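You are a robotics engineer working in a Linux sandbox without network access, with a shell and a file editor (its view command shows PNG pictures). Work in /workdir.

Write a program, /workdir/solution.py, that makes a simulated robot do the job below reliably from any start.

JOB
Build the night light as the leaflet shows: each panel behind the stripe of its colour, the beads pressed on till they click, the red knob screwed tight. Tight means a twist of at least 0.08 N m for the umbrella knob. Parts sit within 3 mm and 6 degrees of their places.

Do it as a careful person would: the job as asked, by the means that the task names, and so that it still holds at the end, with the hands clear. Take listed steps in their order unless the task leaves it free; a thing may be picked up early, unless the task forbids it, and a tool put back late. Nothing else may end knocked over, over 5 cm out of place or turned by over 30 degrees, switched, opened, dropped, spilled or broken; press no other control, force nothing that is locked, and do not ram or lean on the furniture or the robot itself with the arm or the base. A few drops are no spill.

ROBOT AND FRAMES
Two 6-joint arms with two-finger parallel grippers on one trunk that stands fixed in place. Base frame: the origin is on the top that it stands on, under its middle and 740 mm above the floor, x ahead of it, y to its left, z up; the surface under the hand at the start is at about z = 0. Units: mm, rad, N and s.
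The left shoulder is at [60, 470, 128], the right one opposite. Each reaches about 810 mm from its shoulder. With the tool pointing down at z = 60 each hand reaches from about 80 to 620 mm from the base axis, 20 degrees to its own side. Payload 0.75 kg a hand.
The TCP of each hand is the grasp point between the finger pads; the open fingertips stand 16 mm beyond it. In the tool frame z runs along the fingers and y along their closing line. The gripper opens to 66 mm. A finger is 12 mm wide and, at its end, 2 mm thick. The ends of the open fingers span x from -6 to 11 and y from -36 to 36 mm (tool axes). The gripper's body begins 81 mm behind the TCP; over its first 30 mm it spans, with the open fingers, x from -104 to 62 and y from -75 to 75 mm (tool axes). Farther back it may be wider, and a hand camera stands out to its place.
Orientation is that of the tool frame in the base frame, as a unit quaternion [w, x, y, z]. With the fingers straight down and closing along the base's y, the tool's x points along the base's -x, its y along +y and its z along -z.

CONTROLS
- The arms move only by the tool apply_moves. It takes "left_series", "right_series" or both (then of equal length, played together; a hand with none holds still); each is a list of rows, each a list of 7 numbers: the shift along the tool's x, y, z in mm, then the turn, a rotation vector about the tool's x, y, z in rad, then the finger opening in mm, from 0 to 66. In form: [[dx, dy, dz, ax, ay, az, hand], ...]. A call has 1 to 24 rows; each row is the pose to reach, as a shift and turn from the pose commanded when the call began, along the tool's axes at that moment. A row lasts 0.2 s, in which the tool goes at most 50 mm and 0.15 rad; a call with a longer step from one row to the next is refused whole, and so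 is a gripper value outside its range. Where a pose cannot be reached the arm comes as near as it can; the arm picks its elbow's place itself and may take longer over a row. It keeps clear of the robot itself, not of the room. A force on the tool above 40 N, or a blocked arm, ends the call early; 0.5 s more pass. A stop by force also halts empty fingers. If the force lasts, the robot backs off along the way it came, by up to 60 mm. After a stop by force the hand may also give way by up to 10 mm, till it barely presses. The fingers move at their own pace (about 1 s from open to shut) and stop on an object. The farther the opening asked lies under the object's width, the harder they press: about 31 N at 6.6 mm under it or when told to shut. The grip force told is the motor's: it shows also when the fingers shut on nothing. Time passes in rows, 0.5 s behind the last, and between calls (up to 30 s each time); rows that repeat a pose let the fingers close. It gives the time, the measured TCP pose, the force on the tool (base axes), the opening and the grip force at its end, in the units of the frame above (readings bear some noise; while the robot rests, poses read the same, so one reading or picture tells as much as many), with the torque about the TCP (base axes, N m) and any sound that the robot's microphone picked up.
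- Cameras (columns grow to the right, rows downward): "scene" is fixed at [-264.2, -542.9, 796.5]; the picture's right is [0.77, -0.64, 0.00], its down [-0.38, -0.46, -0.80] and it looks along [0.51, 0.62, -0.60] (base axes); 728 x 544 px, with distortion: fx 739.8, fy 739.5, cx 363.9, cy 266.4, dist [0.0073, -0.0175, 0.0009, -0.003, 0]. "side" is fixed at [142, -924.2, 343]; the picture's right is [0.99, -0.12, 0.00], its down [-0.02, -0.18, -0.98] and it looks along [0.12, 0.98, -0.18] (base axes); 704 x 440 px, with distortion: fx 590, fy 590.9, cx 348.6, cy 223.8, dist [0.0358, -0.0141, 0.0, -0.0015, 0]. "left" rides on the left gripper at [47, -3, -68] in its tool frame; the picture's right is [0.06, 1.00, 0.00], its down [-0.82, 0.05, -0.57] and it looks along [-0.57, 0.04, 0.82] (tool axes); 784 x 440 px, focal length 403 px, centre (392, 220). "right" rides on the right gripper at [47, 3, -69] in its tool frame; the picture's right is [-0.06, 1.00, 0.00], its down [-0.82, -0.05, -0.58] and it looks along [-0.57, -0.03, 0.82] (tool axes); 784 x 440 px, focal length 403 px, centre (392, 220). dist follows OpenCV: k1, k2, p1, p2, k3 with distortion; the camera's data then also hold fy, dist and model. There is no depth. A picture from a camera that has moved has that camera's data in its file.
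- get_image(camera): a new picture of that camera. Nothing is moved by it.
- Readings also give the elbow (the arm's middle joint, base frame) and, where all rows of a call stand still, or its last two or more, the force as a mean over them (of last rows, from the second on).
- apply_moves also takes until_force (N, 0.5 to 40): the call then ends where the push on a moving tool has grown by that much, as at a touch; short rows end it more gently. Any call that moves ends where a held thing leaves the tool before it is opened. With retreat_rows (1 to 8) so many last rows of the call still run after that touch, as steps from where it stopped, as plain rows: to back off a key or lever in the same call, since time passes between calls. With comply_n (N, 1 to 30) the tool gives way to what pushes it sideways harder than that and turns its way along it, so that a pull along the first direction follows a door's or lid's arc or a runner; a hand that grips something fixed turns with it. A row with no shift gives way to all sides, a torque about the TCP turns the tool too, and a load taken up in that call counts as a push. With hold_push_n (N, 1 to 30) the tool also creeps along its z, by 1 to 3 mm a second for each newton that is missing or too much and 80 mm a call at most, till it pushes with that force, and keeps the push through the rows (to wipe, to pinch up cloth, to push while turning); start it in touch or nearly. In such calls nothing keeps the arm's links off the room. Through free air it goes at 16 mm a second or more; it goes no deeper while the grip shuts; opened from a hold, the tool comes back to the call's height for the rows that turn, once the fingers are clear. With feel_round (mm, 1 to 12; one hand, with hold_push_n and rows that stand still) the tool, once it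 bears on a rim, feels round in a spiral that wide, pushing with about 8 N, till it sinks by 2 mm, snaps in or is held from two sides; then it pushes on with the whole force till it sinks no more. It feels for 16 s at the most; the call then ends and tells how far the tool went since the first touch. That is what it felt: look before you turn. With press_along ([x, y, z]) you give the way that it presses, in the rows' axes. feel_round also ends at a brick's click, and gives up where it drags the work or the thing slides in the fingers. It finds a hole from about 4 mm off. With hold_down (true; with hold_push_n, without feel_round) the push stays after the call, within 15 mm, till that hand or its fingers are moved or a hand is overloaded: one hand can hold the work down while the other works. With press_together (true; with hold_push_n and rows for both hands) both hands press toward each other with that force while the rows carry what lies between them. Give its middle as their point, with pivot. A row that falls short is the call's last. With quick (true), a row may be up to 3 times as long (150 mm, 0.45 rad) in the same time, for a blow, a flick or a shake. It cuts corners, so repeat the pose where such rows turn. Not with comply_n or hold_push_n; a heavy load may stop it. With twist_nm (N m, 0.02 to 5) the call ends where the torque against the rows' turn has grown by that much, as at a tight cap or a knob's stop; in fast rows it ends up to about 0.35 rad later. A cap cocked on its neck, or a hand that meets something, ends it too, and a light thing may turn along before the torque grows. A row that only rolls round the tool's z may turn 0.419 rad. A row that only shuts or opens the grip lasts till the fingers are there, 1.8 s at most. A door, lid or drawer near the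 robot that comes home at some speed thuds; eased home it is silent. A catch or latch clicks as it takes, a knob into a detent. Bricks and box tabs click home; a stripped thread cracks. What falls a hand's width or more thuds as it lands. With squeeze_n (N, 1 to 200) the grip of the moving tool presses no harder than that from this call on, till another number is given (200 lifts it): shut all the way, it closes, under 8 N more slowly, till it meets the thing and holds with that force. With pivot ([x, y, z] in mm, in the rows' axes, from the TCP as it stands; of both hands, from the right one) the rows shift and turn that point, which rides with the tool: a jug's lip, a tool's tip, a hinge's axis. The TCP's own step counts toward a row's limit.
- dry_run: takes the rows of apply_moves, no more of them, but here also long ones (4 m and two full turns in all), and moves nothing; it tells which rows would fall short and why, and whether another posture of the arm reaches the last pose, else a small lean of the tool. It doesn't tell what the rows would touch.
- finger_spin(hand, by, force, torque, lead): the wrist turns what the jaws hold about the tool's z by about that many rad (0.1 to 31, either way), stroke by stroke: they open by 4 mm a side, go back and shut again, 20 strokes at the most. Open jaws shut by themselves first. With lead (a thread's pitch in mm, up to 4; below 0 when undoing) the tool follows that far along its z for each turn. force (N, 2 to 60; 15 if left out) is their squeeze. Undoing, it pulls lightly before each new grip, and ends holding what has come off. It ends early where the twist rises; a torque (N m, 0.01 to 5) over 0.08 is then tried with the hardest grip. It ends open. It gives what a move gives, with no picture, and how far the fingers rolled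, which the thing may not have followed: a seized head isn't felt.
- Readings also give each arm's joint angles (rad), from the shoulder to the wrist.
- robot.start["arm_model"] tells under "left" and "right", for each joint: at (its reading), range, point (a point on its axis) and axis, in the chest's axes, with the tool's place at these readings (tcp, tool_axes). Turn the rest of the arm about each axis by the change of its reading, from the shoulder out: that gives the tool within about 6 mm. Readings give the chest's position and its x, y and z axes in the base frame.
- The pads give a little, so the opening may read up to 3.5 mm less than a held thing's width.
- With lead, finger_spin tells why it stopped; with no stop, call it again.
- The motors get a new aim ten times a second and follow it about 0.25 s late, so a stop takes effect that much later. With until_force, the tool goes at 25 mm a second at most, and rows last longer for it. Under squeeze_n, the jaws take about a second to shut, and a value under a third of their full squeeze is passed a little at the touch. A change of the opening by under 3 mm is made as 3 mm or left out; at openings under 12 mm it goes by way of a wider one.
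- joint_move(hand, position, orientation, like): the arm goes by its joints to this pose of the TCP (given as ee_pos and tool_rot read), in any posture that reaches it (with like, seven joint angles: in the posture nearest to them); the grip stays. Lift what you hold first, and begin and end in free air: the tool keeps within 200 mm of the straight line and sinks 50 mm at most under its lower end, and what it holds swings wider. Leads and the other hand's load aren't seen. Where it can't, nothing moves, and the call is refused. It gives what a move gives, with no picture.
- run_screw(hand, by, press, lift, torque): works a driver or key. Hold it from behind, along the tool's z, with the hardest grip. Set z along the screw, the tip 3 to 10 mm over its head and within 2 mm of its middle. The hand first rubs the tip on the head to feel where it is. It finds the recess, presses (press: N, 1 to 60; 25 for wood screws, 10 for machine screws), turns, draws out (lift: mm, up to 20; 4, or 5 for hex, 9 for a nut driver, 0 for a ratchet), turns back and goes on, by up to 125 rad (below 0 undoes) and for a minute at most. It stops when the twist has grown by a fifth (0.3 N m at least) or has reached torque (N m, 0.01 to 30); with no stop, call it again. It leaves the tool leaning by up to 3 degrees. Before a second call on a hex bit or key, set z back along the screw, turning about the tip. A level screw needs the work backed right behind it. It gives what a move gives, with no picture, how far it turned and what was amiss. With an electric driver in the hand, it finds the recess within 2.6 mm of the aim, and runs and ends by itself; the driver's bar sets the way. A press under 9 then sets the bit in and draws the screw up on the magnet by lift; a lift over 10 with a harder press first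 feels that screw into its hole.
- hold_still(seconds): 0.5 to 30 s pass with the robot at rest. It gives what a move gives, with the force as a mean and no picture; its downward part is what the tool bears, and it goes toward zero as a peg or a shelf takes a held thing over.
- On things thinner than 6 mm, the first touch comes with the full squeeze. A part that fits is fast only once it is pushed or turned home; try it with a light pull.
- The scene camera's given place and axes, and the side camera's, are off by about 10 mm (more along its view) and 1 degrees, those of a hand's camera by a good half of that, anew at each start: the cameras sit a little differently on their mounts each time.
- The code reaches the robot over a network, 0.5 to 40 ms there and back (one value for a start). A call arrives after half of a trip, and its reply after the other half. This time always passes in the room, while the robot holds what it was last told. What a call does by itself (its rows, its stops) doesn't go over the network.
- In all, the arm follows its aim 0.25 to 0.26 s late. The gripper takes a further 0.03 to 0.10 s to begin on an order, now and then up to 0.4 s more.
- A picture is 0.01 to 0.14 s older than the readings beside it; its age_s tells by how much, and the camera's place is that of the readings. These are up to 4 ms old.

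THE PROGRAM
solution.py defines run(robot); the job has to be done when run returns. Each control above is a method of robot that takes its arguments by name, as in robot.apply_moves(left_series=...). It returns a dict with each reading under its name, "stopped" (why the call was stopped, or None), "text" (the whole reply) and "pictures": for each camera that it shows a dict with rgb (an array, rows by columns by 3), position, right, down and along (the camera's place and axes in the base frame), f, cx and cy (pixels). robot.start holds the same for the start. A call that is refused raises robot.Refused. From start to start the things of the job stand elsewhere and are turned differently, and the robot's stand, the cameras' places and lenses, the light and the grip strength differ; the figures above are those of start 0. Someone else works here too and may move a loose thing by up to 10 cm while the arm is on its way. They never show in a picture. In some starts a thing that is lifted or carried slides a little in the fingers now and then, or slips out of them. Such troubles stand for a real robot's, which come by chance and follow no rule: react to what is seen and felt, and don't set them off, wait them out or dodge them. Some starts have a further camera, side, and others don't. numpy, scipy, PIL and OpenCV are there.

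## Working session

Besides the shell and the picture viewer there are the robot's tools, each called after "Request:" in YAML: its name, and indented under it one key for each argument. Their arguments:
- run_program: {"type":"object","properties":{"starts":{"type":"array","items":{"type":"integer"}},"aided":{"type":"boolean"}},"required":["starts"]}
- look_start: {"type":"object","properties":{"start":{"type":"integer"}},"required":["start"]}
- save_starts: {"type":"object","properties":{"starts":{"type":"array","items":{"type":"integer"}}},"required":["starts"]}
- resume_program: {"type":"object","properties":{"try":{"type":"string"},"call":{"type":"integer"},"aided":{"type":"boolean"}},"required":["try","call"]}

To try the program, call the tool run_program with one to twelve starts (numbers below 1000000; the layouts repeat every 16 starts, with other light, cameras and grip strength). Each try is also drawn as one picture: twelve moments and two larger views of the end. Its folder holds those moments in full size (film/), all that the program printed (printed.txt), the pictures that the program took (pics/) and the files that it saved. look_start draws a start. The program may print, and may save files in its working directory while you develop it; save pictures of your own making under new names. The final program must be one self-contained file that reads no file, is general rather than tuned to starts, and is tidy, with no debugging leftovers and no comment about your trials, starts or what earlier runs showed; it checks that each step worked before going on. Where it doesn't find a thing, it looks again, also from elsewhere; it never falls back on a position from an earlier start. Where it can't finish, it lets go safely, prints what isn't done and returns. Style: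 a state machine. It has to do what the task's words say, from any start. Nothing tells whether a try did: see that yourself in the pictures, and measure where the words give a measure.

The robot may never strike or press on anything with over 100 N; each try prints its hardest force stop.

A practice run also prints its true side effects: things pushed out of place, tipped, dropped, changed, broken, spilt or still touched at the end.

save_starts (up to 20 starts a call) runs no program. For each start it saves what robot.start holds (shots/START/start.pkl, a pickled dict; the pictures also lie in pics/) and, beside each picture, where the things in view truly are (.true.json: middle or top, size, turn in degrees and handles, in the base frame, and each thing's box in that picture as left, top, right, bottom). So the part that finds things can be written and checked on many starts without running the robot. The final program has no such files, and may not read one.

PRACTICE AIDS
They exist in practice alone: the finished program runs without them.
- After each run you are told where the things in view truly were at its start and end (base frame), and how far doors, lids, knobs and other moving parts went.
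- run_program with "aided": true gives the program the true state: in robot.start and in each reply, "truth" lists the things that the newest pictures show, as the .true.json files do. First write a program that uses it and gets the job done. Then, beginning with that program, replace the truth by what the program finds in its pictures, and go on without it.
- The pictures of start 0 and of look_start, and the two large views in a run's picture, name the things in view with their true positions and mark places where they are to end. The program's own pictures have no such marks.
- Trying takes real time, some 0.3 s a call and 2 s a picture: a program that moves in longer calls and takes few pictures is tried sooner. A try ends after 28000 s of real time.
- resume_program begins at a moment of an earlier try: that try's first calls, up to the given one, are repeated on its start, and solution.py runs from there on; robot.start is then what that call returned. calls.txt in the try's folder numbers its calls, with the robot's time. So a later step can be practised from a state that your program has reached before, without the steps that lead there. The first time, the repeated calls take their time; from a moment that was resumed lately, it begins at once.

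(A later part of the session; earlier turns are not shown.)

View /workdir/v/a.png

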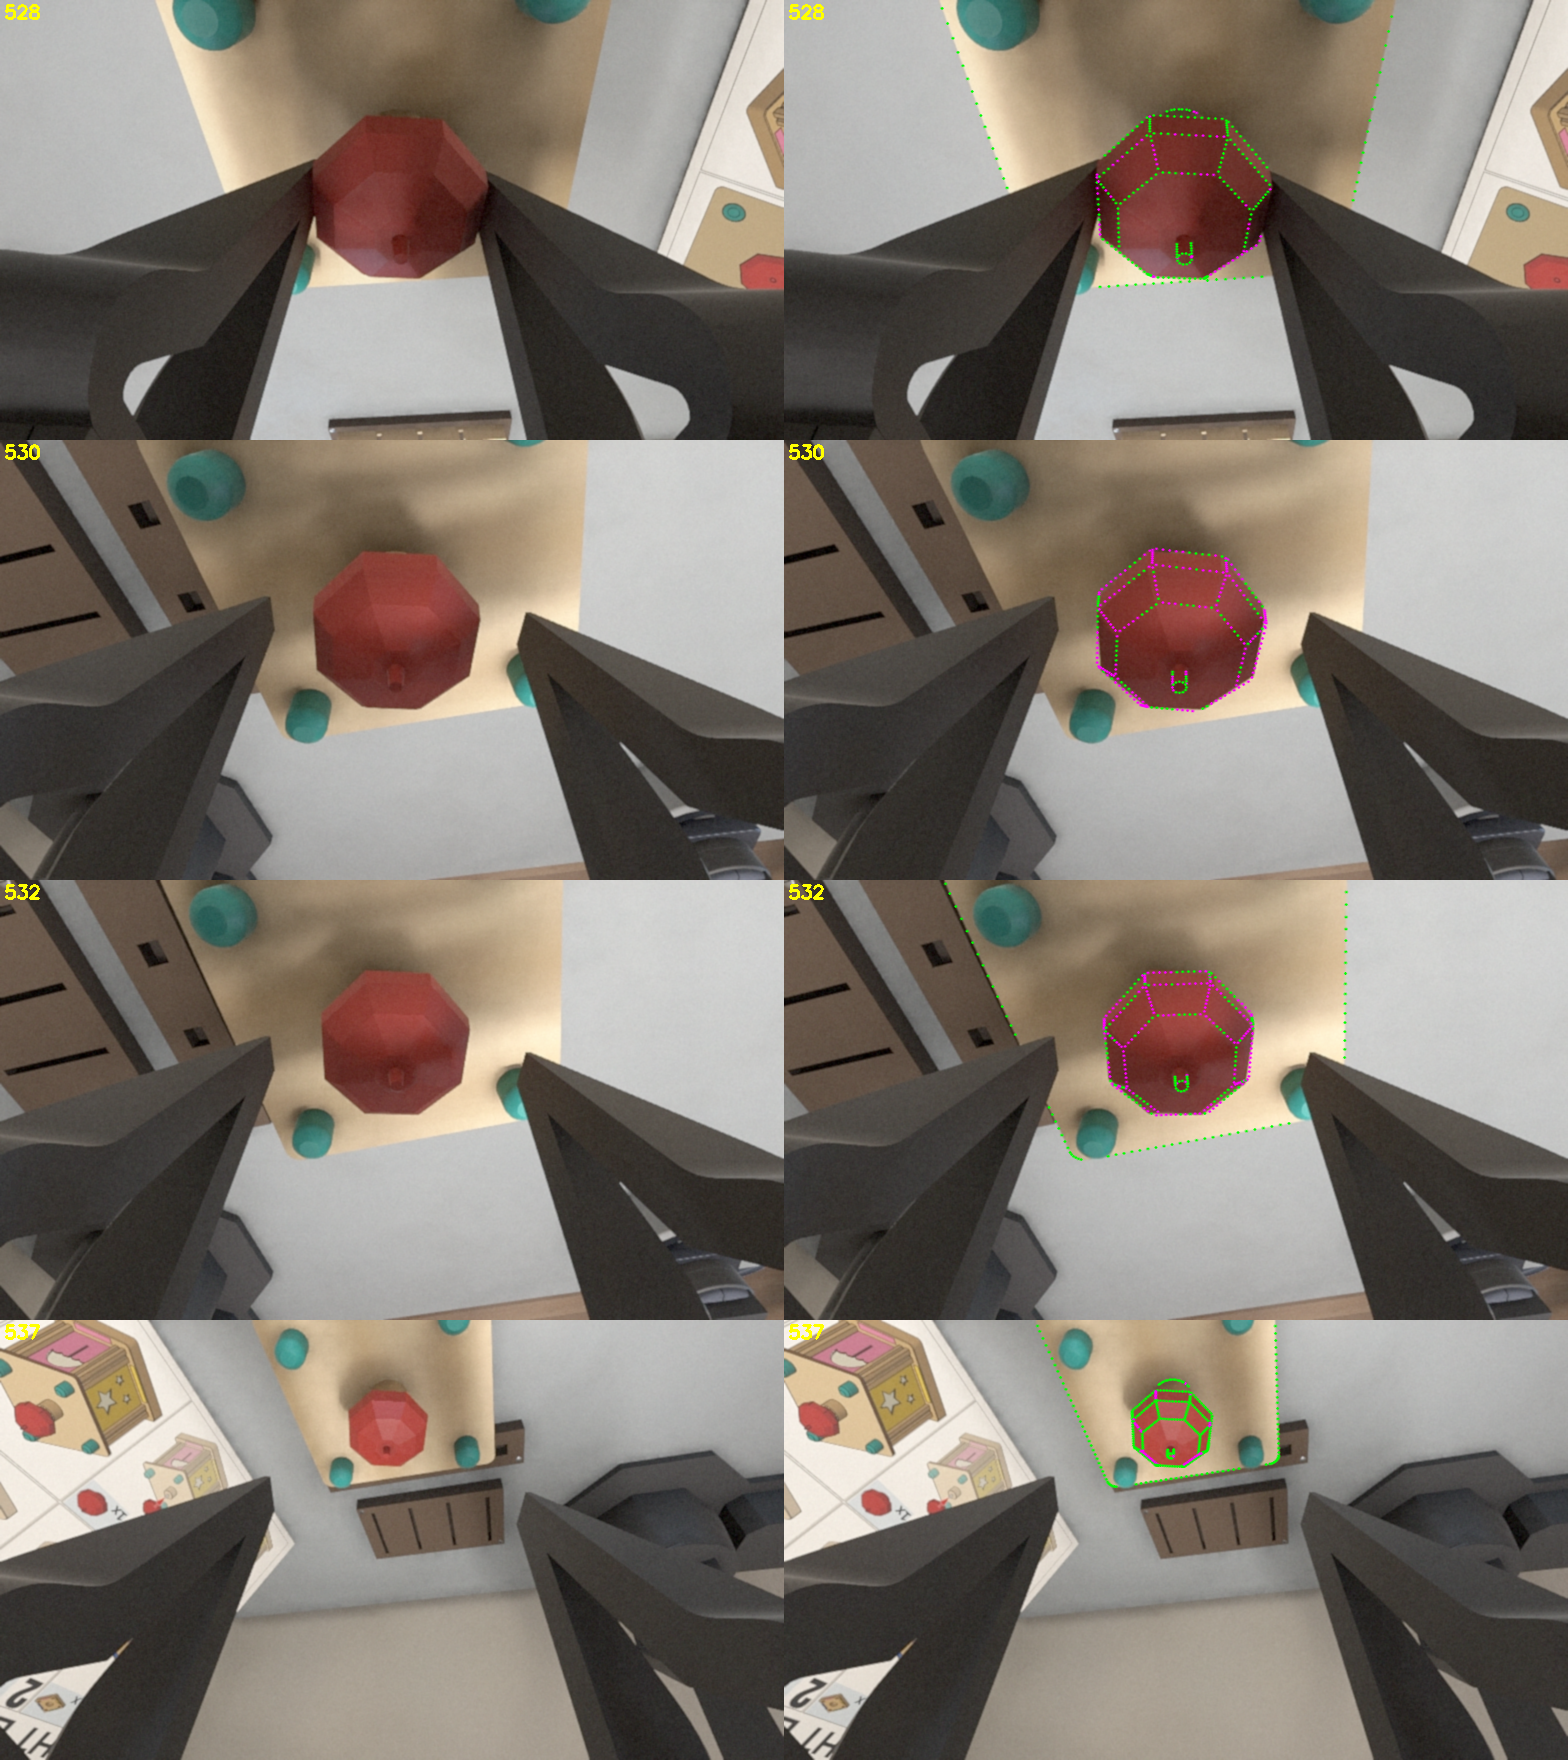

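```bash
cd /workdir && wc -l src/* && cat src/70_job*
```

```text
  100 src/10_geometry.py
  131 src/20_shapes.py
  169 src/25_parts.py
  190 src/30_vision.py
   55 src/35_colour.py
   83 src/37_finder.py
   58 src/40_arm.py
   57 src/45_calibration.py
  212 src/47_motion.py
  123 src/50_planning.py
   72 src/55_setup.py
  148 src/60_bench.py
  499 src/70_job.py
 1897 total


# --------------------------------------------------------------------- job

TIGHT = 0.2     # N m: well over the twist asked for, and far from stripping the thread


def leaning(yaw, tilt):
    """The pads' frame with the camera looking toward yaw and the fingers leant by tilt, away from it."""
    return hand_pose(0, yaw, rot(Z * yaw) @ Y * -tilt)


def heed(stopped):
    if stopped:
        raise Trouble(f'the move was stopped ({stopped})')


def back_off(kind):
    """How far the hand draws back till its fingertips are well above a part."""
    return max(kind.top - kind.pinch[2] + 14, 55 - kind.pinch[2])


class Job:
    """The state machine: each state does one step and returns the next state."""

    def __init__(self, robot):
        self.robot = robot
        self.arm = Arm(robot, 'left')
        self.bench = None
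        self.todo = list(LEAFLET)
        self.part = None            # the part being worked on
        self.grasp = None           # where the hand is to take it
        self.held = None            # its pose in the hand, while it is held
        self.turn = np.eye(4)       # which way round it goes into its seat
        self.tries = self.troubles = 0

    def step(self, state):
        try:
            return state()
        except (Trouble, self.robot.Refused) as trouble:
            print(f'{self.kind.name if self.todo else "end"}, {state.__name__}: {trouble}')
            self.troubles += 1
            if state == self.give_up:
                return None
            return self.recover if self.troubles < 8 else self.give_up

    @property
    def kind(self):
        return self.todo[0][0]

    @property
    def load(self):
        return [] if self.held is None else [Body(self.kind.shape, self.arm.hand @ self.held)]

    @property
    def wide(self):
        return min(self.kind.width + 19, OPEN)

    @property
    def gripping(self):
        return self.held is not None and self.arm.gap > self.kind.width - 3.6

    @property
    def held_straight(self):
        return -self.held[2, 2] > np.cos(5 * DEG)

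    @property
    def seat(self):
        """Where the part is aimed: at its seat, and after two misses at one side of it after another."""
        aside = rot(Z * self.tries * 120 * DEG) @ X * self.kind.leeway * (self.tries > 1)
        return shifted(self.bench.seat(*self.todo[0]), aside)

    # Getting about.

    def space(self, opening=0):
        load = None if self.held is None else Body(self.kind.shape, self.held)
        return Space(self.arm, self.bench.bodies(), max(self.arm.gap, opening), load)

    def move(self, *goals, **how):
        heed(self.arm.move(*goals, **how))

    def travel(self, goal, opening=None):
        way = self.space(opening or 0).route(goal)
        if way is None:
            raise Trouble('there is no free way')
        heed(self.arm.follow(way, opening=opening))
        with contextlib.suppress(self.robot.Refused):
            self.arm.jump(goal)

    def get_clear(self, least):
        """Draw the hand away till there is room round it: straight up with a part, else along the fingers."""
        arm, space = self.arm, self.space()
        ways = [arm.backed(arm.hand, by) if self.held is None else arm.eased(shifted(arm.hand, Z * by))
                for by in least + np.arange(0, 120, 8)]
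        self.move(next((way for way in ways if space.clearance(way) >= 6), ways[0]), stride=12)

    def look_from(self, lookouts, most):
        """Pictures from so many of the lookouts, skipping those that cannot be reached."""
        space = self.space(OPEN)
        for lookout in itertools.islice((hand for hand in lookouts if space.clearance(hand) >= 10), most):
            self.travel(lookout, OPEN)
            yield self.arm.look()

    def best_hand(self, options, part, back, opening, marks=None):
        """Of (pose of the hand, cost, tag) the one that is free, handy and lets the camera see the marks."""
        arm, bodies = self.arm, self.bench.bodies(part)
        space, spin = Space(arm, bodies, opening), arm.polar(arm.hand)[5]
        best = None
        for hand, cost, tag in sorted(options, key=lambda option: option[1]):
            if best and cost >= best[0]:
                break
            if not space.clearance(hand):
                continue
            way = [hand, arm.backed(hand, back / 2), arm.backed(hand, back)]
            clearance = min(10, *map(space.clearance, way))
            if clearance:
                own, elbow = arm.polar(hand)[5], min(arm.posture(stop)[2] for stop in way)
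                cost += 10 / clearance - 1 + 0.15 * abs(own - spin) + 0.1 * own ** 2 + 5 * max(0.95 - elbow, 0)
                cost += 0 if marks is None else 5 * (1 - share_in_sight(way[1], marks, bodies))
                if not best or cost < best[0]:
                    best = cost, hand, tag
        return best

    def plan_grasp(self, part):
        kind = part.kind
        options = []
        for yaw, tilt in itertools.product(kind.flats if len(kind.flats) else np.arange(24) * 15 * DEG, span(kind.tilt, 10 * DEG)):
            pinch = rot(Z * yaw) @ kind.pinch
            cost = 4 * abs(tilt) + (kind is ROOF) * np.cos(2 * yaw) ** 2
            options.append((part.pose @ pose(pinch) @ leaning(yaw, tilt) @ inv(PADS), cost, part))
        marks = carry(part.pose, kind.shape.skin[::9] * [1, 1, 0.8] + 4 * Z)
        return self.best_hand(options, part, back_off(kind), self.wide, marks)

    # The part in the hand.

    def hand_at(self, height):
        """Where the hand has the part that high over its seat."""
        return shifted(self.seat, Z * height) @ self.turn @ inv(self.held)

    def off_seat(self):
        """How far the part in the hand is from its seat."""
        return carry(self.arm.hand, self.held[:3, 3]) - self.seat[:3, 3]

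    def check_load(self, view):
        """See how the part lies in the fingers now."""
        if not self.gripping:
            raise Trouble('the part is not in the fingers')
        bodies = [Body(shape, inv(view.hand) @ frame) for shape, frame in self.bench.bodies()]
        self.held = locate_held(view.seen_from(view.hand), self.kind.shape, self.held, bodies).pose

    def sight_seat(self):
        view = self.arm.look()
        self.check_load(view)
        return self.bench.review(view, *self.todo[0], self.load)

    def peek(self, hover):
        """The roof hides its seat: hold it back so that the camera sees past its edge."""
        hand, space = self.hand_at(hover), self.space()
        for back, up in ((90, 0), (90, 25), (130, 25)):
            aside = self.arm.eased(shifted(hand, unit(hand[:3, 0] * [1, 1, 0]) * back + Z * up))
            if space.clearance(aside) >= 10:
                self.travel(aside)
                if self.sight_seat():
                    return

    def lower_to(self, height):
        """Lower the part till it is that high over its seat; tells whether it got there."""
        for push in (0, 7):
            self.arm.move(self.hand_at(height), stride=4, push=push)
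            self.sight_seat()
            short = self.off_seat()[2] - max(height, self.kind.perch)
            if short < 1:
                break
        return short < (1.5 if self.kind is KNOB else 2.5)

    def hand_over(self, slot=None):
        """The part is to stay where the hand has it now."""
        part = self.part
        part.pose, self.held, self.tries = self.arm.hand @ self.held, None, 0
        part.slot, part.level = slot, part.kind.rest if slot is None else PLATE_TOP + part.kind.level + part.kind.perch

    def let_go(self, slot=None):
        self.move(self.arm.hand)
        self.hand_over(slot)
        self.arm.grip(self.wide)
        self.move(self.arm.backed(self.arm.hand, back_off(self.kind)), stride=14)

    def ways_round(self):
        """The turns about its axis that leave the part as good as it was."""
        step = self.kind.period if self.kind.period and self.kind is not KNOB else 15 * DEG
        return [upright((0, 0, 0), yaw) for yaw in np.arange(0, 2 * np.pi - 0.01, step)]

    def knob_height(self, sunk=0.0):
        """See how high the knob stands over its seat."""
        knob = self.part
        guess = upright(knob.pose[:3, 3] - Z * sunk, yaw_of(knob.pose))
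        found = locate([self.arm.look()], KNOB, guess, 3.6, self.bench.bodies(knob))
        if found.share < 0.5:
            raise Trouble('the knob is not to be seen on the stud')
        knob.pose, knob.level = found.pose, found.pose[2, 3]
        return knob.level - self.bench.seat(KNOB, 0)[2, 3]

    def tamp(self, bead):
        """Bear down on a bead with the shut fingertips, harder and harder, till it clicks."""
        arm = self.arm

        def over(yaw):
            return hand_pose(carry(bead.pose, Z * BEAD.top), yaw) @ inv(TIPS)

        options = [(over(yaw), 0, yaw) for yaw in np.arange(24) * 15 * DEG]
        best = self.best_hand(options, bead, 25, 0, carry(bead.pose, ring(8, 9, 8)))
        if not best:
            raise Trouble('the bead cannot be reached')
        self.travel(shifted(best[1], Z * 25), 0)
        self.bench.refit([arm.look()], bead)
        hand = over(best[2])
        for _ in range(3):
            self.move(shifted(hand, Z * 8), shifted(hand, Z * 2.5), stride=5)
            if norm(arm.hand[:2, 3] - hand[:2, 3]) < 1.2:
                break
        arm.sounds.clear()
        for push in (4, 14, 19, 24, 29):
            stopped = arm.move(hand, push=push)
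            bead.fast = 'snap' in arm.sounds
            if stopped or bead.fast or arm.hand[2, 3] < hand[2, 3] - 4:
                break
        self.move(shifted(hand, Z * 28), stride=8)

    # The states.

    def start(self):
        park(Arm(self.robot, 'right'))
        plate, views = calibrate(self.arm)
        self.bench = Bench(plate, self.arm.shoulder)
        for lookout in lookouts(self.arm)[1:7][::-1]:
            self.move(lookout)
            views.append(self.arm.look())
        for kind in (POST, *PANELS, LIGHT, ROOF, KNOB, BEAD):
            self.bench.discover(views, kind)
        return self.choose

    def choose(self):
        """Pick the handiest part of the kind that comes next; first one that sits badly in the seat."""
        parts = [part for part in self.bench.waiting(self.kind) if part.pose is not None]
        if not parts:
            return self.seek
        parts = [part for part in parts if part.level != self.kind.rest] or parts
        plans = [plan for plan in map(self.plan_grasp, parts) if plan]
        if not plans:
            for part in parts:
                part.lose(part.pose)
            raise Trouble('the part cannot be reached')
        _, self.grasp, self.part = min(plans, key=lambda plan: plan[0])
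        return self.approach

    def seek(self):
        """Look for the part where it was last, then all over the table."""
        arm, views = self.arm, []
        near = [self.look_from(around(arm.hand, hint * [1, 1, 0], 280), 2) for hint in self.bench.hints(self.kind)]
        far = sorted(lookouts(arm), key=lambda hand: stretch(hand, arm.hand))
        for view in itertools.chain(*near, self.look_from(far, len(far))):
            views.append(view)
            self.bench.discover(views, self.kind)
            if any(part.pose is not None for part in self.bench.waiting(self.kind)):
                return self.choose
        self.troubles += 3
        raise Trouble('the part is nowhere to be seen')

    def approach(self):
        """Go over the part and see whether it is still there."""
        part, before = self.part, self.part.pose
        self.travel(self.arm.backed(self.grasp, back_off(self.kind)), self.wide)
        view = self.arm.look()
        found = locate([view], self.kind, before, 4, self.bench.bodies(part), known=True)
        if found.share < 0.5:
            part.lose(before)
            self.bench.discover([view], self.kind, part.last)
            return self.choose
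        part.pose = found.pose
        self.bench.follow(view)
        self.grasp = found.pose @ inv(before) @ self.grasp
        if part.pose is None or not Space(self.arm, self.bench.bodies(part), self.wide).clearance(self.grasp):
            return self.choose
        return self.take

    def take(self):
        part, arm = self.part, self.arm
        relative = inv(part.pose) @ self.grasp
        self.move(arm.backed(self.grasp, 8), stride=20)
        if self.bench.refit([arm.look()], part) < 0.4:
            part.lose(part.pose)
            raise Trouble('the part is not between the fingers')
        for _ in range(2):
            goal = arm.backed(part.pose @ relative, 1)
            self.move(goal, stride=4)
            if norm(arm.hand[:3, 3] - goal[:3, 3]) < 1.5:
                break
        self.bench.refit([arm.look()], part)
        arm.grip(0)
        view = arm.look()
        held = inv(view.hand) @ part.pose
        self.held = shifted(held, -Y * held[1, 3])
        self.bench.vacate(part)
        arm.sounds.clear()
        self.check_load(view)
        self.get_clear(22)
        self.check_load(arm.look())
        return self.bring

    def bring(self):
        """Choose which way round the part goes in, and carry it over its seat."""
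        kind, options, self.tries = self.kind, [], 0
        hover = kind.entry + 14 + (PIN_TOP - POST_TOP) * (kind in PANELS)
        for self.turn in self.ways_round():
            if self.arm.posture(self.hand_at(hover)) is not None:
                options.append((self.hand_at(kind.perch), 0, self.turn))
        marks = carry(self.seat, ring(kind.radius, 3, 12))
        best = self.best_hand(options, None, back_off(kind), self.wide, marks)
        if not best or (kind is KNOB and not self.held_straight):
            self.troubles += 1
            return self.set_down if self.troubles < 8 else self.give_up
        self.turn = best[2]
        if kind is ROOF:
            self.peek(hover)
        self.travel(self.hand_at(hover))
        self.sight_seat()
        return self.line_up

    def set_down(self):
        """Stand the part on a free place from which it can be taken afresh."""
        arm, kind = self.arm, self.kind
        options = []
        for place in self.bench.free_places(kind):
            if again := self.plan_grasp(Part(kind, place)):
                cost = 3 * again[0] + abs(arm.polar(place)[0] - 400) / 50
                options += [(shifted(place, Z * 2) @ turn @ inv(self.held), cost, place @ turn) for turn in self.ways_round()]
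        best = self.best_hand(options, None, back_off(kind), self.wide)
        if not best:
            raise Trouble('there is no place to put the part down')
        self.travel(arm.backed(best[1], 25))
        self.check_load(arm.look())
        self.move(shifted(best[2], -Z) @ inv(self.held), stride=4)
        self.let_go()
        return self.choose

    def line_up(self):
        """Bring the part just over its seat."""
        entry = self.kind.entry
        for _ in range(4):
            self.move(self.hand_at(entry + 8), stride=6)
            self.move(self.hand_at(entry + 2.5), stride=3)
            self.sight_seat()
            if norm(self.off_seat()[:2]) < self.kind.leeway:
                break
        return self.insert

    def insert(self):
        """Lower the part by stages; where it sticks, lift it and line it up again."""
        kind = self.kind
        heights = {max(kind.entry - depth, kind.perch - 1) for depth in (4, 10, 20, 50, 100)}
        for height in sorted(heights, reverse=True):
            went = self.lower_to(height)
            if kind is BEAD and 'snap' in self.arm.sounds:
                self.part.fast = True
                break
            if not went:
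                self.tries += 1
                if self.tries > 4:
                    raise Trouble('the part does not go in')
                self.move(shifted(self.arm.hand, Z * (kind.entry + 8 - self.off_seat()[2])), stride=8)
                return self.line_up
        if kind is KNOB and self.held_straight:
            self.hand_over(0)
            return self.screw
        self.let_go(self.todo[0][1])
        return self.inspect

    def inspect(self):
        """See that the part stayed in its seat when it was let go; in doubt, look from other sides too."""
        part, kind = self.part, self.kind
        sides = self.look_from(around(self.arm.hand, carry(part.pose, Z * 0.8 * kind.top), 200), 3)
        for view in itertools.chain([self.arm.look()], sides):
            self.bench.review(view, *self.todo[0])
            seat = upright(self.bench.seat(*self.todo[0])[:3, 3] + Z * kind.perch, yaw_of(part.pose))
            found = locate_over(view, kind, seat, self.bench.bodies(part))
            off = found.pose[:3, 3] - seat[:3, 3]
            sits = found.share > 0.5 and norm(off[:2]) < 2.5 and abs(off[2]) < 3 and lean_of(found.pose) < 4 * DEG
            if sits or part.fast:
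                part.pose = found.pose if sits else seat
                return {BEAD: self.press, KNOB: self.regrip}.get(kind, self.advance)
        if found.share < 0.5:
            part.lose(seat)
            raise Trouble('the part is not in its seat')
        part.pose, part.level, part.slot = found.pose, found.pose[2, 3], None
        raise Trouble('the part does not sit right')

    def press(self):
        bead = self.part
        if not bead.fast and self.tries < 3:
            self.tries += 1
            self.tamp(bead)
            if not bead.fast:
                return self.inspect
        bead.level = PLATE_TOP + BEAD.level
        return self.advance

    def regrip(self):
        """Put the open fingers round the knob from straight above."""
        arm, knob = self.arm, self.part

        def round_it():
            hands = [hand_pose(carry(knob.pose, Z * 22), yaw_of(knob.pose) + flat) for flat in KNOB.flats]
            return min(hands, key=lambda hand: abs(arm.polar(hand)[5]))

        if norm(arm.hand[:3, 3] - round_it()[:3, 3]) > 15:
            self.travel(shifted(round_it(), Z * 35), self.wide)
            self.knob_height()
        self.move(shifted(round_it(), Z * 8), stride=10)
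        arm.jump(shifted(round_it(), Z * 6))
        self.move(round_it(), stride=3)
        return self.screw

    def screw(self):
        """Give the knob a few turns; it is done when it is tight and down on the roof."""
        arm = self.arm
        self.tries += 1
        if self.tries > 8:
            self.troubles += 3
            raise Trouble('the knob does not get tight')
        tight = arm.spin(3, TIGHT)
        down = self.knob_height(PITCH * abs(arm.reply['fingers rolled']) / (2 * np.pi)) < 3
        if tight and down:
            arm.jump(shifted(arm.hand, Z * 6))
            self.get_clear(35)
            return self.advance
        if tight:
            arm.spin(-1, 2 * TIGHT)
            self.knob_height()
        return self.regrip

    def advance(self):
        self.todo.pop(0)
        self.part, self.troubles = None, 0
        return self.choose if self.todo else self.finish

    def finish(self):
        """Press once more on any bead that did not click, and take the hand away."""
        beads = [self.bench.fitted(BEAD, slot) for slot in range(4)]
        for bead in beads:
            if not bead.fast:
                self.tamp(bead)
        self.travel(lookouts(self.arm)[8], OPEN)
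        print('The night light is built.' if all(bead.fast for bead in beads) else 'Not done: a bead did not click.')
        return None

    def recover(self):
        """Get the hand clear, then go on from what it still holds."""
        arm, part = self.arm, self.part
        if self.bench is None:
            return self.start
        if self.held is not None:
            arm.grip(0)
            if not self.gripping:
                part.lose(arm.hand)
                self.held = None
        self.get_clear(10)
        if self.held is not None:
            self.check_load(arm.look())
            return self.bring
        if not self.todo:
            return self.finish
        if part and part.slot is not None:
            return self.inspect
        if part and part.pose is not None and part.level == part.kind.rest:
            part.lose(part.pose)
        return self.choose

    def give_up(self):
        """Put down what the hand holds, on a free place or else where it is, and take the hand away."""
        print('Not done:', ', '.join(kind.name for kind, _ in self.todo) or 'a bead may not have clicked')
        if self.held is not None:
            with contextlib.suppress(Trouble, self.robot.Refused):
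                self.set_down()
        if self.held is not None:
            space, hand = self.space(), self.arm.hand
            while space.clearance(shifted(hand, -Z * 3)):
                hand = shifted(hand, -Z * 3)
            self.arm.move(hand, stride=10)
            self.let_go()
        if self.bench is not None:
            self.get_clear(40)
        return None


def run(robot):
    job = Job(robot)
    state = job.start
    while state:
        state = job.step(state)
```

```bash
cd /workdir && cat src/37_finder* src/60_bench*
```

```text
def vote(views, signs, places, yaw=0.0):
    """For each place, how well the pictures that show it agree with a kind's colours."""
    votes, voters = np.zeros(len(places)), np.full(len(places), 0.3)
    for view, first in itertools.product(views, range(0, len(places), 20000)):
        lot = slice(first, first + 20000)
        worth, shown = 1.0, True
        for points, colour, wanted in signs:
            pixels = view.project(places[lot, None] + points @ rot(Z * yaw).T)
            clear = view.sample(view.colours['clear'], pixels).mean(1)
            share = view.sample(view.colours[colour], pixels).mean(1) / (clear + 1)
            worth = worth * (share if wanted else 1 - share)
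            shown = shown & (clear > 128) if wanted else shown
        votes[lot] += worth * shown
        voters[lot] += shown
    return votes / voters


def candidates(views, kind, places):
    """Rough poses at which the pictures show a kind's colours, the likeliest first."""
    places = np.c_[places, np.full(len(places), kind.rest)]
    points, colour, _ = kind.signs[0]
    places = places[vote(views, [(ring(4, points[:, 2].mean(), 3), colour, True)], places) > 0.08]
    if not len(places):
        return
    yaws = np.arange(0, kind.period - 0.01, 10 * DEG) if kind.radius > 30 else [0.0]
    worth = np.array([vote(views, kind.signs, places, yaw) for yaw in yaws])
    while worth.max() > 0.22:
        turn, place = np.unravel_index(worth.argmax(), worth.shape)
        yield upright(places[place], yaws[turn]), worth.max()
        worth[:, norm(places - places[place]) < max(kind.radius, 15)] = 0


def nearest_views(views, shape, frame, count):
    """The pictures that show a thing best."""
    points = carry(frame, shape.corners[::len(shape.corners) // 20 + 1])
    worth = [view.sees(points).mean() ** 2 / norm(view.camera[:3, 3] - frame[:3, 3]) for view in views]
    return [views[k] for k in np.argsort(worth)[::-1][:count] if worth[k] > 0]


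def locate(views, kind, guess, reach, others=(), known=False):
    """Fit a standing part that is within reach mm of the guess; its turn may be known or not."""
    views = nearest_views(views, kind.shape, guess, 6)
    if not views:
        return Fit(guess, 0.0, 0, np.zeros((6, 6)))
    pixel = min(norm(view.camera[:3, 3] - guess[:3, 3]) / view.focal for view in views)
    large = kind.radius > 30
    turns = [0.0] if known or large or not kind.period else np.arange(0, kind.period - 0.01, 15 * DEG)
    twists = twist_grid(x=(reach, 1.2), y=(reach, 1.2), rz=((0.06 if known else 0.18) * large, 0.03))
    spread = np.r_[3, 3, 1, 0.006, 0.006, 0.15 * bool(kind.period)]
    fits = []
    for turn in turns:
        start = search(views, kind.shape, guess @ pose(turn=Z * turn), twists, max(1.0, 0.8 / pixel), others)
        fits.append(fit(views, kind.shape, start, spread, others, reaches=(5, 3, 2, 1.5, 1.5)))
    return max(fits, key=lambda found: found.share)


def locate_over(view, kind, seat, others):
    """Fit a part that should be in its seat, but may be stuck above it."""
    turn = 0.02 * bool(kind.period)
    seated = fit([view], kind.shape, seat, [1, 1, 0.8, 0.005, 0.005, turn], others, (8, 4, 2.5, 1.5))
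    start = search([view], kind.shape, shifted(seat, Z * 7), twist_grid(x=(3, 1), y=(3, 1), z=(9, 1)), 1.5, others)
    free = fit([view], kind.shape, start, [2, 2, 2, 0.03, 0.03, 2 * turn], others, (5, 3, 2, 1.5))
    return free if free.share > seated.share + 0.1 else seated


def locate_held(view, shape, held, others):
    """Fit a part between the pads, all in the hand's frame: as it was, or swayed, or slid along its axis and turned."""
    def sway(start, slack):
        return fit([view], shape, start, [slack, 1, 3 * slack, 0.03, slack / 30, 0.03], others, (12, 8, 4, 2.5, 1.5), PADS)

    options = [(fit([view], shape, held, [0.05, 0.3, 0.05, 0.008, 0.001, 0.008], others, (2.5, 1.5), PADS), 0),
               (sway(held, 0.05), 0.04)]
    axes = pose(PADS[:3, 3], rot(Y * np.arctan2(-held[0, 2], -held[2, 2])))
    for slide, turn in ((4, 0.06), (14, 0.4)):
        if max(found.share for found, _ in options) < 0.85:
            twists = twist_grid(z=(slide, 0.4), ry=(turn, 0.01))
            start = search([view], shape, held, twists, 1.5, others, axes, 0.12)
            found = fit([view], shape, start, [0.3, 1, 0.5, 0.03, 0.02, 0.03], others, (6, 4, 2.5, 1.5), axes)
            change = untwist(inv(axes) @ found.pose @ inv(held) @ axes)
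            options.append((found, 0.08 + 0.01 * norm(change[:3]) + 0.5 * abs(change[4])))
    return max(options, key=lambda option: option[0].share - option[1])[0]


# ------------------------------------------------------------------- bench

@dataclasses.dataclass(eq=False)
class Part:
    kind: Kind
    pose: np.ndarray = None     # None while its place is not known, or it is in the hand
    level: float = 0.0          # the height at which it rests
    slot: int = None            # which of its kind's places in the night light it has got
    last: np.ndarray = None     # where it was when it was lost from sight
    fast: bool = False          # whether it was heard to click

    def lose(self, place):
        self.pose, self.slot, self.last = None, None, place[:3, 3]

    @property
    def body(self):
        return Body(self.kind.shape, self.pose)


# The leaflet's order: each part with the corner or side that it goes to.
LEAFLET = [(LIGHT, 0), *((POST, k) for k in range(4)), *zip(PANELS, range(4)), (ROOF, 0),
           *((BEAD, k) for k in range(4)), (KNOB, 0)]
# Beyond this corner, from the base, stands the leaflet, whose drawings are not to be taken for parts.
LEAFLET_CORNER = (215, -130)


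class Bench:
    """What is known of the things on the table."""

    def __init__(self, plate, shoulder):
        self.plate = plate
        self.parts = [Part(kind) for kind, _ in LEAFLET]
        self.fixtures = [Body(TRUNK, np.eye(4)), Body(ARM_FOOT, upright((*shoulder[:2], 0))), Body(JIG, plate)]
        self.vacant = []            # kinds and the poses from which they were taken
        places = grid(np.arange(0, 760, 4), np.arange(-300, 800, 4))
        leaflet = (places - plate[:2, 3] > LEAFLET_CORNER).all(1)
        self.places = places[(norm(places - shoulder[:2]) < 770) & ~leaflet]

    def bodies(self, *but):
        return self.fixtures + [part.body for part in self.parts if part.pose is not None and part not in but]

    def waiting(self, kind):
        return [part for part in self.parts if part.kind is kind and part.slot is None]

    def fitted(self, kind, slot=0):
        return next(part for part in self.parts if part.kind is kind and part.slot == slot % 4)

    def discover(self, views, kind, near=None):
        """Give places to the waiting parts of a kind that have none."""
        lost = [part for part in self.waiting(kind) if part.pose is None]
        places = self.places if near is None else self.places[norm(self.places - near[:2]) < 170]
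        places = places[np.abs(carry(inv(self.plate), np.c_[places, places[:, 0]])[:, :2]).max(1) > 70]
        for guess, _ in itertools.islice(candidates(views, kind, places), 2 * len(lost) + 4) if lost else ():
            taken = [part.pose[:2, 3] for part in self.parts if part.pose is not None]
            if taken and norm(np.array(taken) - guess[:2, 3]).min() < 13:
                continue
            found = locate(views, kind, guess, 10, self.bodies())
            if found.share > 0.55 and found.count > 25:
                part = lost.pop()
                part.pose, part.level = found.pose, kind.rest
                if kind.rack:
                    self.fixtures.append(Body(kind.rack, found.pose))
                if not lost:
                    return

    def vacate(self, part):
        if part.level == part.kind.rest:
            self.vacant.append((part.kind, upright(part.pose[:3, 3], yaw_of(part.pose))))
        part.lose(part.pose)

    def free_places(self, kind):
        """Where a part of this kind may be stood: in its rack, or where a loose part was taken from."""
        return [place for other, place in self.vacant if other.rack is kind.rack]

    def hints(self, kind):
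        """Places near which to look first for a part that has none."""
        racks = [frame[:3, 3] for shape, frame in self.fixtures if shape is kind.rack]
        return [part.last for part in self.waiting(kind) if part.last is not None] + ([np.mean(racks, 0)] if racks else [])

    def follow(self, view):
        """Look around for the loose parts that this picture shows to be gone from their places."""
        for part in self.parts:
            if part.slot is None and part.pose is not None and not part.kind.rack:
                points, colour, _ = part.kind.signs[0]
                points = carry(part.pose, points)
                points = points[view.sees(points, self.bodies(part))]
                if len(points) > 3 and view.sample(view.colours[colour], view.project(points[None])).mean() < 60:
                    part.lose(part.pose)
                    self.discover([view], part.kind, part.last)

    def anchors(self, kind, slot):
        """The fitted parts that hold this one; none if the base does."""
        if kind in PANELS:
            return [self.fitted(POST, slot - 1), self.fitted(POST, slot)]
        if kind is ROOF:
            return [self.fitted(POST, k) for k in range(4)]
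        return [self.fitted(ROOF)] if kind in (BEAD, KNOB) else []

    def seat(self, kind, slot):
        """The pose in which a part is to end."""
        side, anchors = self.plate @ upright((0, 0, 0), slot * QUARTER), self.anchors(kind, slot)
        if kind is LIGHT:
            return shifted(side, -Z * POCKET_DEPTH)
        if kind is POST:
            return side @ pose((CORNER, CORNER, 0))
        if kind is KNOB:
            return upright(carry(anchors[0].pose, Z * BOSS_TOP))
        if kind is BEAD:
            turn = QUARTER * round((yaw_of(side) - yaw_of(anchors[0].pose)) / QUARTER)
            return upright(carry(anchors[0].pose, rot(Z * turn) @ (CORNER, CORNER, ROOF_THICKNESS)))
        tops = np.array([carry(post.pose, Z * POST_TOP) for post in anchors])
        if kind is ROOF:
            yaw = np.angle(np.sum((tops[:, 0] + 1j * tops[:, 1]) * np.exp(-1j * (np.arange(4) + 0.5) * QUARTER)))
            return upright(tops.mean(0), yaw)
        along = tops[1] - tops[0]
        return upright(tops.mean(0) - Z * POST_TOP, np.arctan2(along[1], along[0]))

    def review(self, view, kind, slot, load=()):
        """Bring all that is built up to date from what holds a part; tells whether enough of that showed."""
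        anchors = self.anchors(kind, slot)
        if kind in (BEAD, KNOB):
            frame, level, shape = anchors[0].pose, PLATE_TOP + ROOF.level, ROOF.shape
        else:
            frame, level = self.plate, PLATE_TOP
            shape = joined([Body(PLATE, np.eye(4))] + [Body(POST.shape, inv(frame) @ post.pose) for post in anchors])
        others = [*self.bodies(*anchors), *load]
        start = upright((*frame[:2, 3], level), yaw_of(frame))
        start = search([view], shape, start, twist_grid(x=(2.4, 0.6), y=(2.4, 0.6)), 1.5, others)
        found = fit([view], shape, start, [1.5, 1.5, 0.8, 0.004, 0.004, 0.006], others, (5, 3, 2, 1.5))
        if found.share < 0.55 or found.count < 30:
            return False
        change = twist(untwist(found.pose @ inv(frame)))
        self.plate = change @ self.plate
        for part in self.parts:
            if part.slot is not None:
                part.pose = change @ part.pose
        return True

    def refit(self, views, part):
        """Bring the pose of a standing part up to date; returns the share of its edges that showed."""
        start = part.pose if lean_of(part.pose) > 2 * DEG else upright((*part.pose[:2, 3], part.level), yaw_of(part.pose))
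        spread = [1.2, 1.2, 0.7, 0.004, 0.004, 0.02 * bool(part.kind.period)]
        found = fit(views, part.kind.shape, start, spread, self.bodies(part), (8, 4, 2.5, 1.5))
        if found.share > 0.45 and found.count > 25:
            part.pose = found.pose
        return found.share
```

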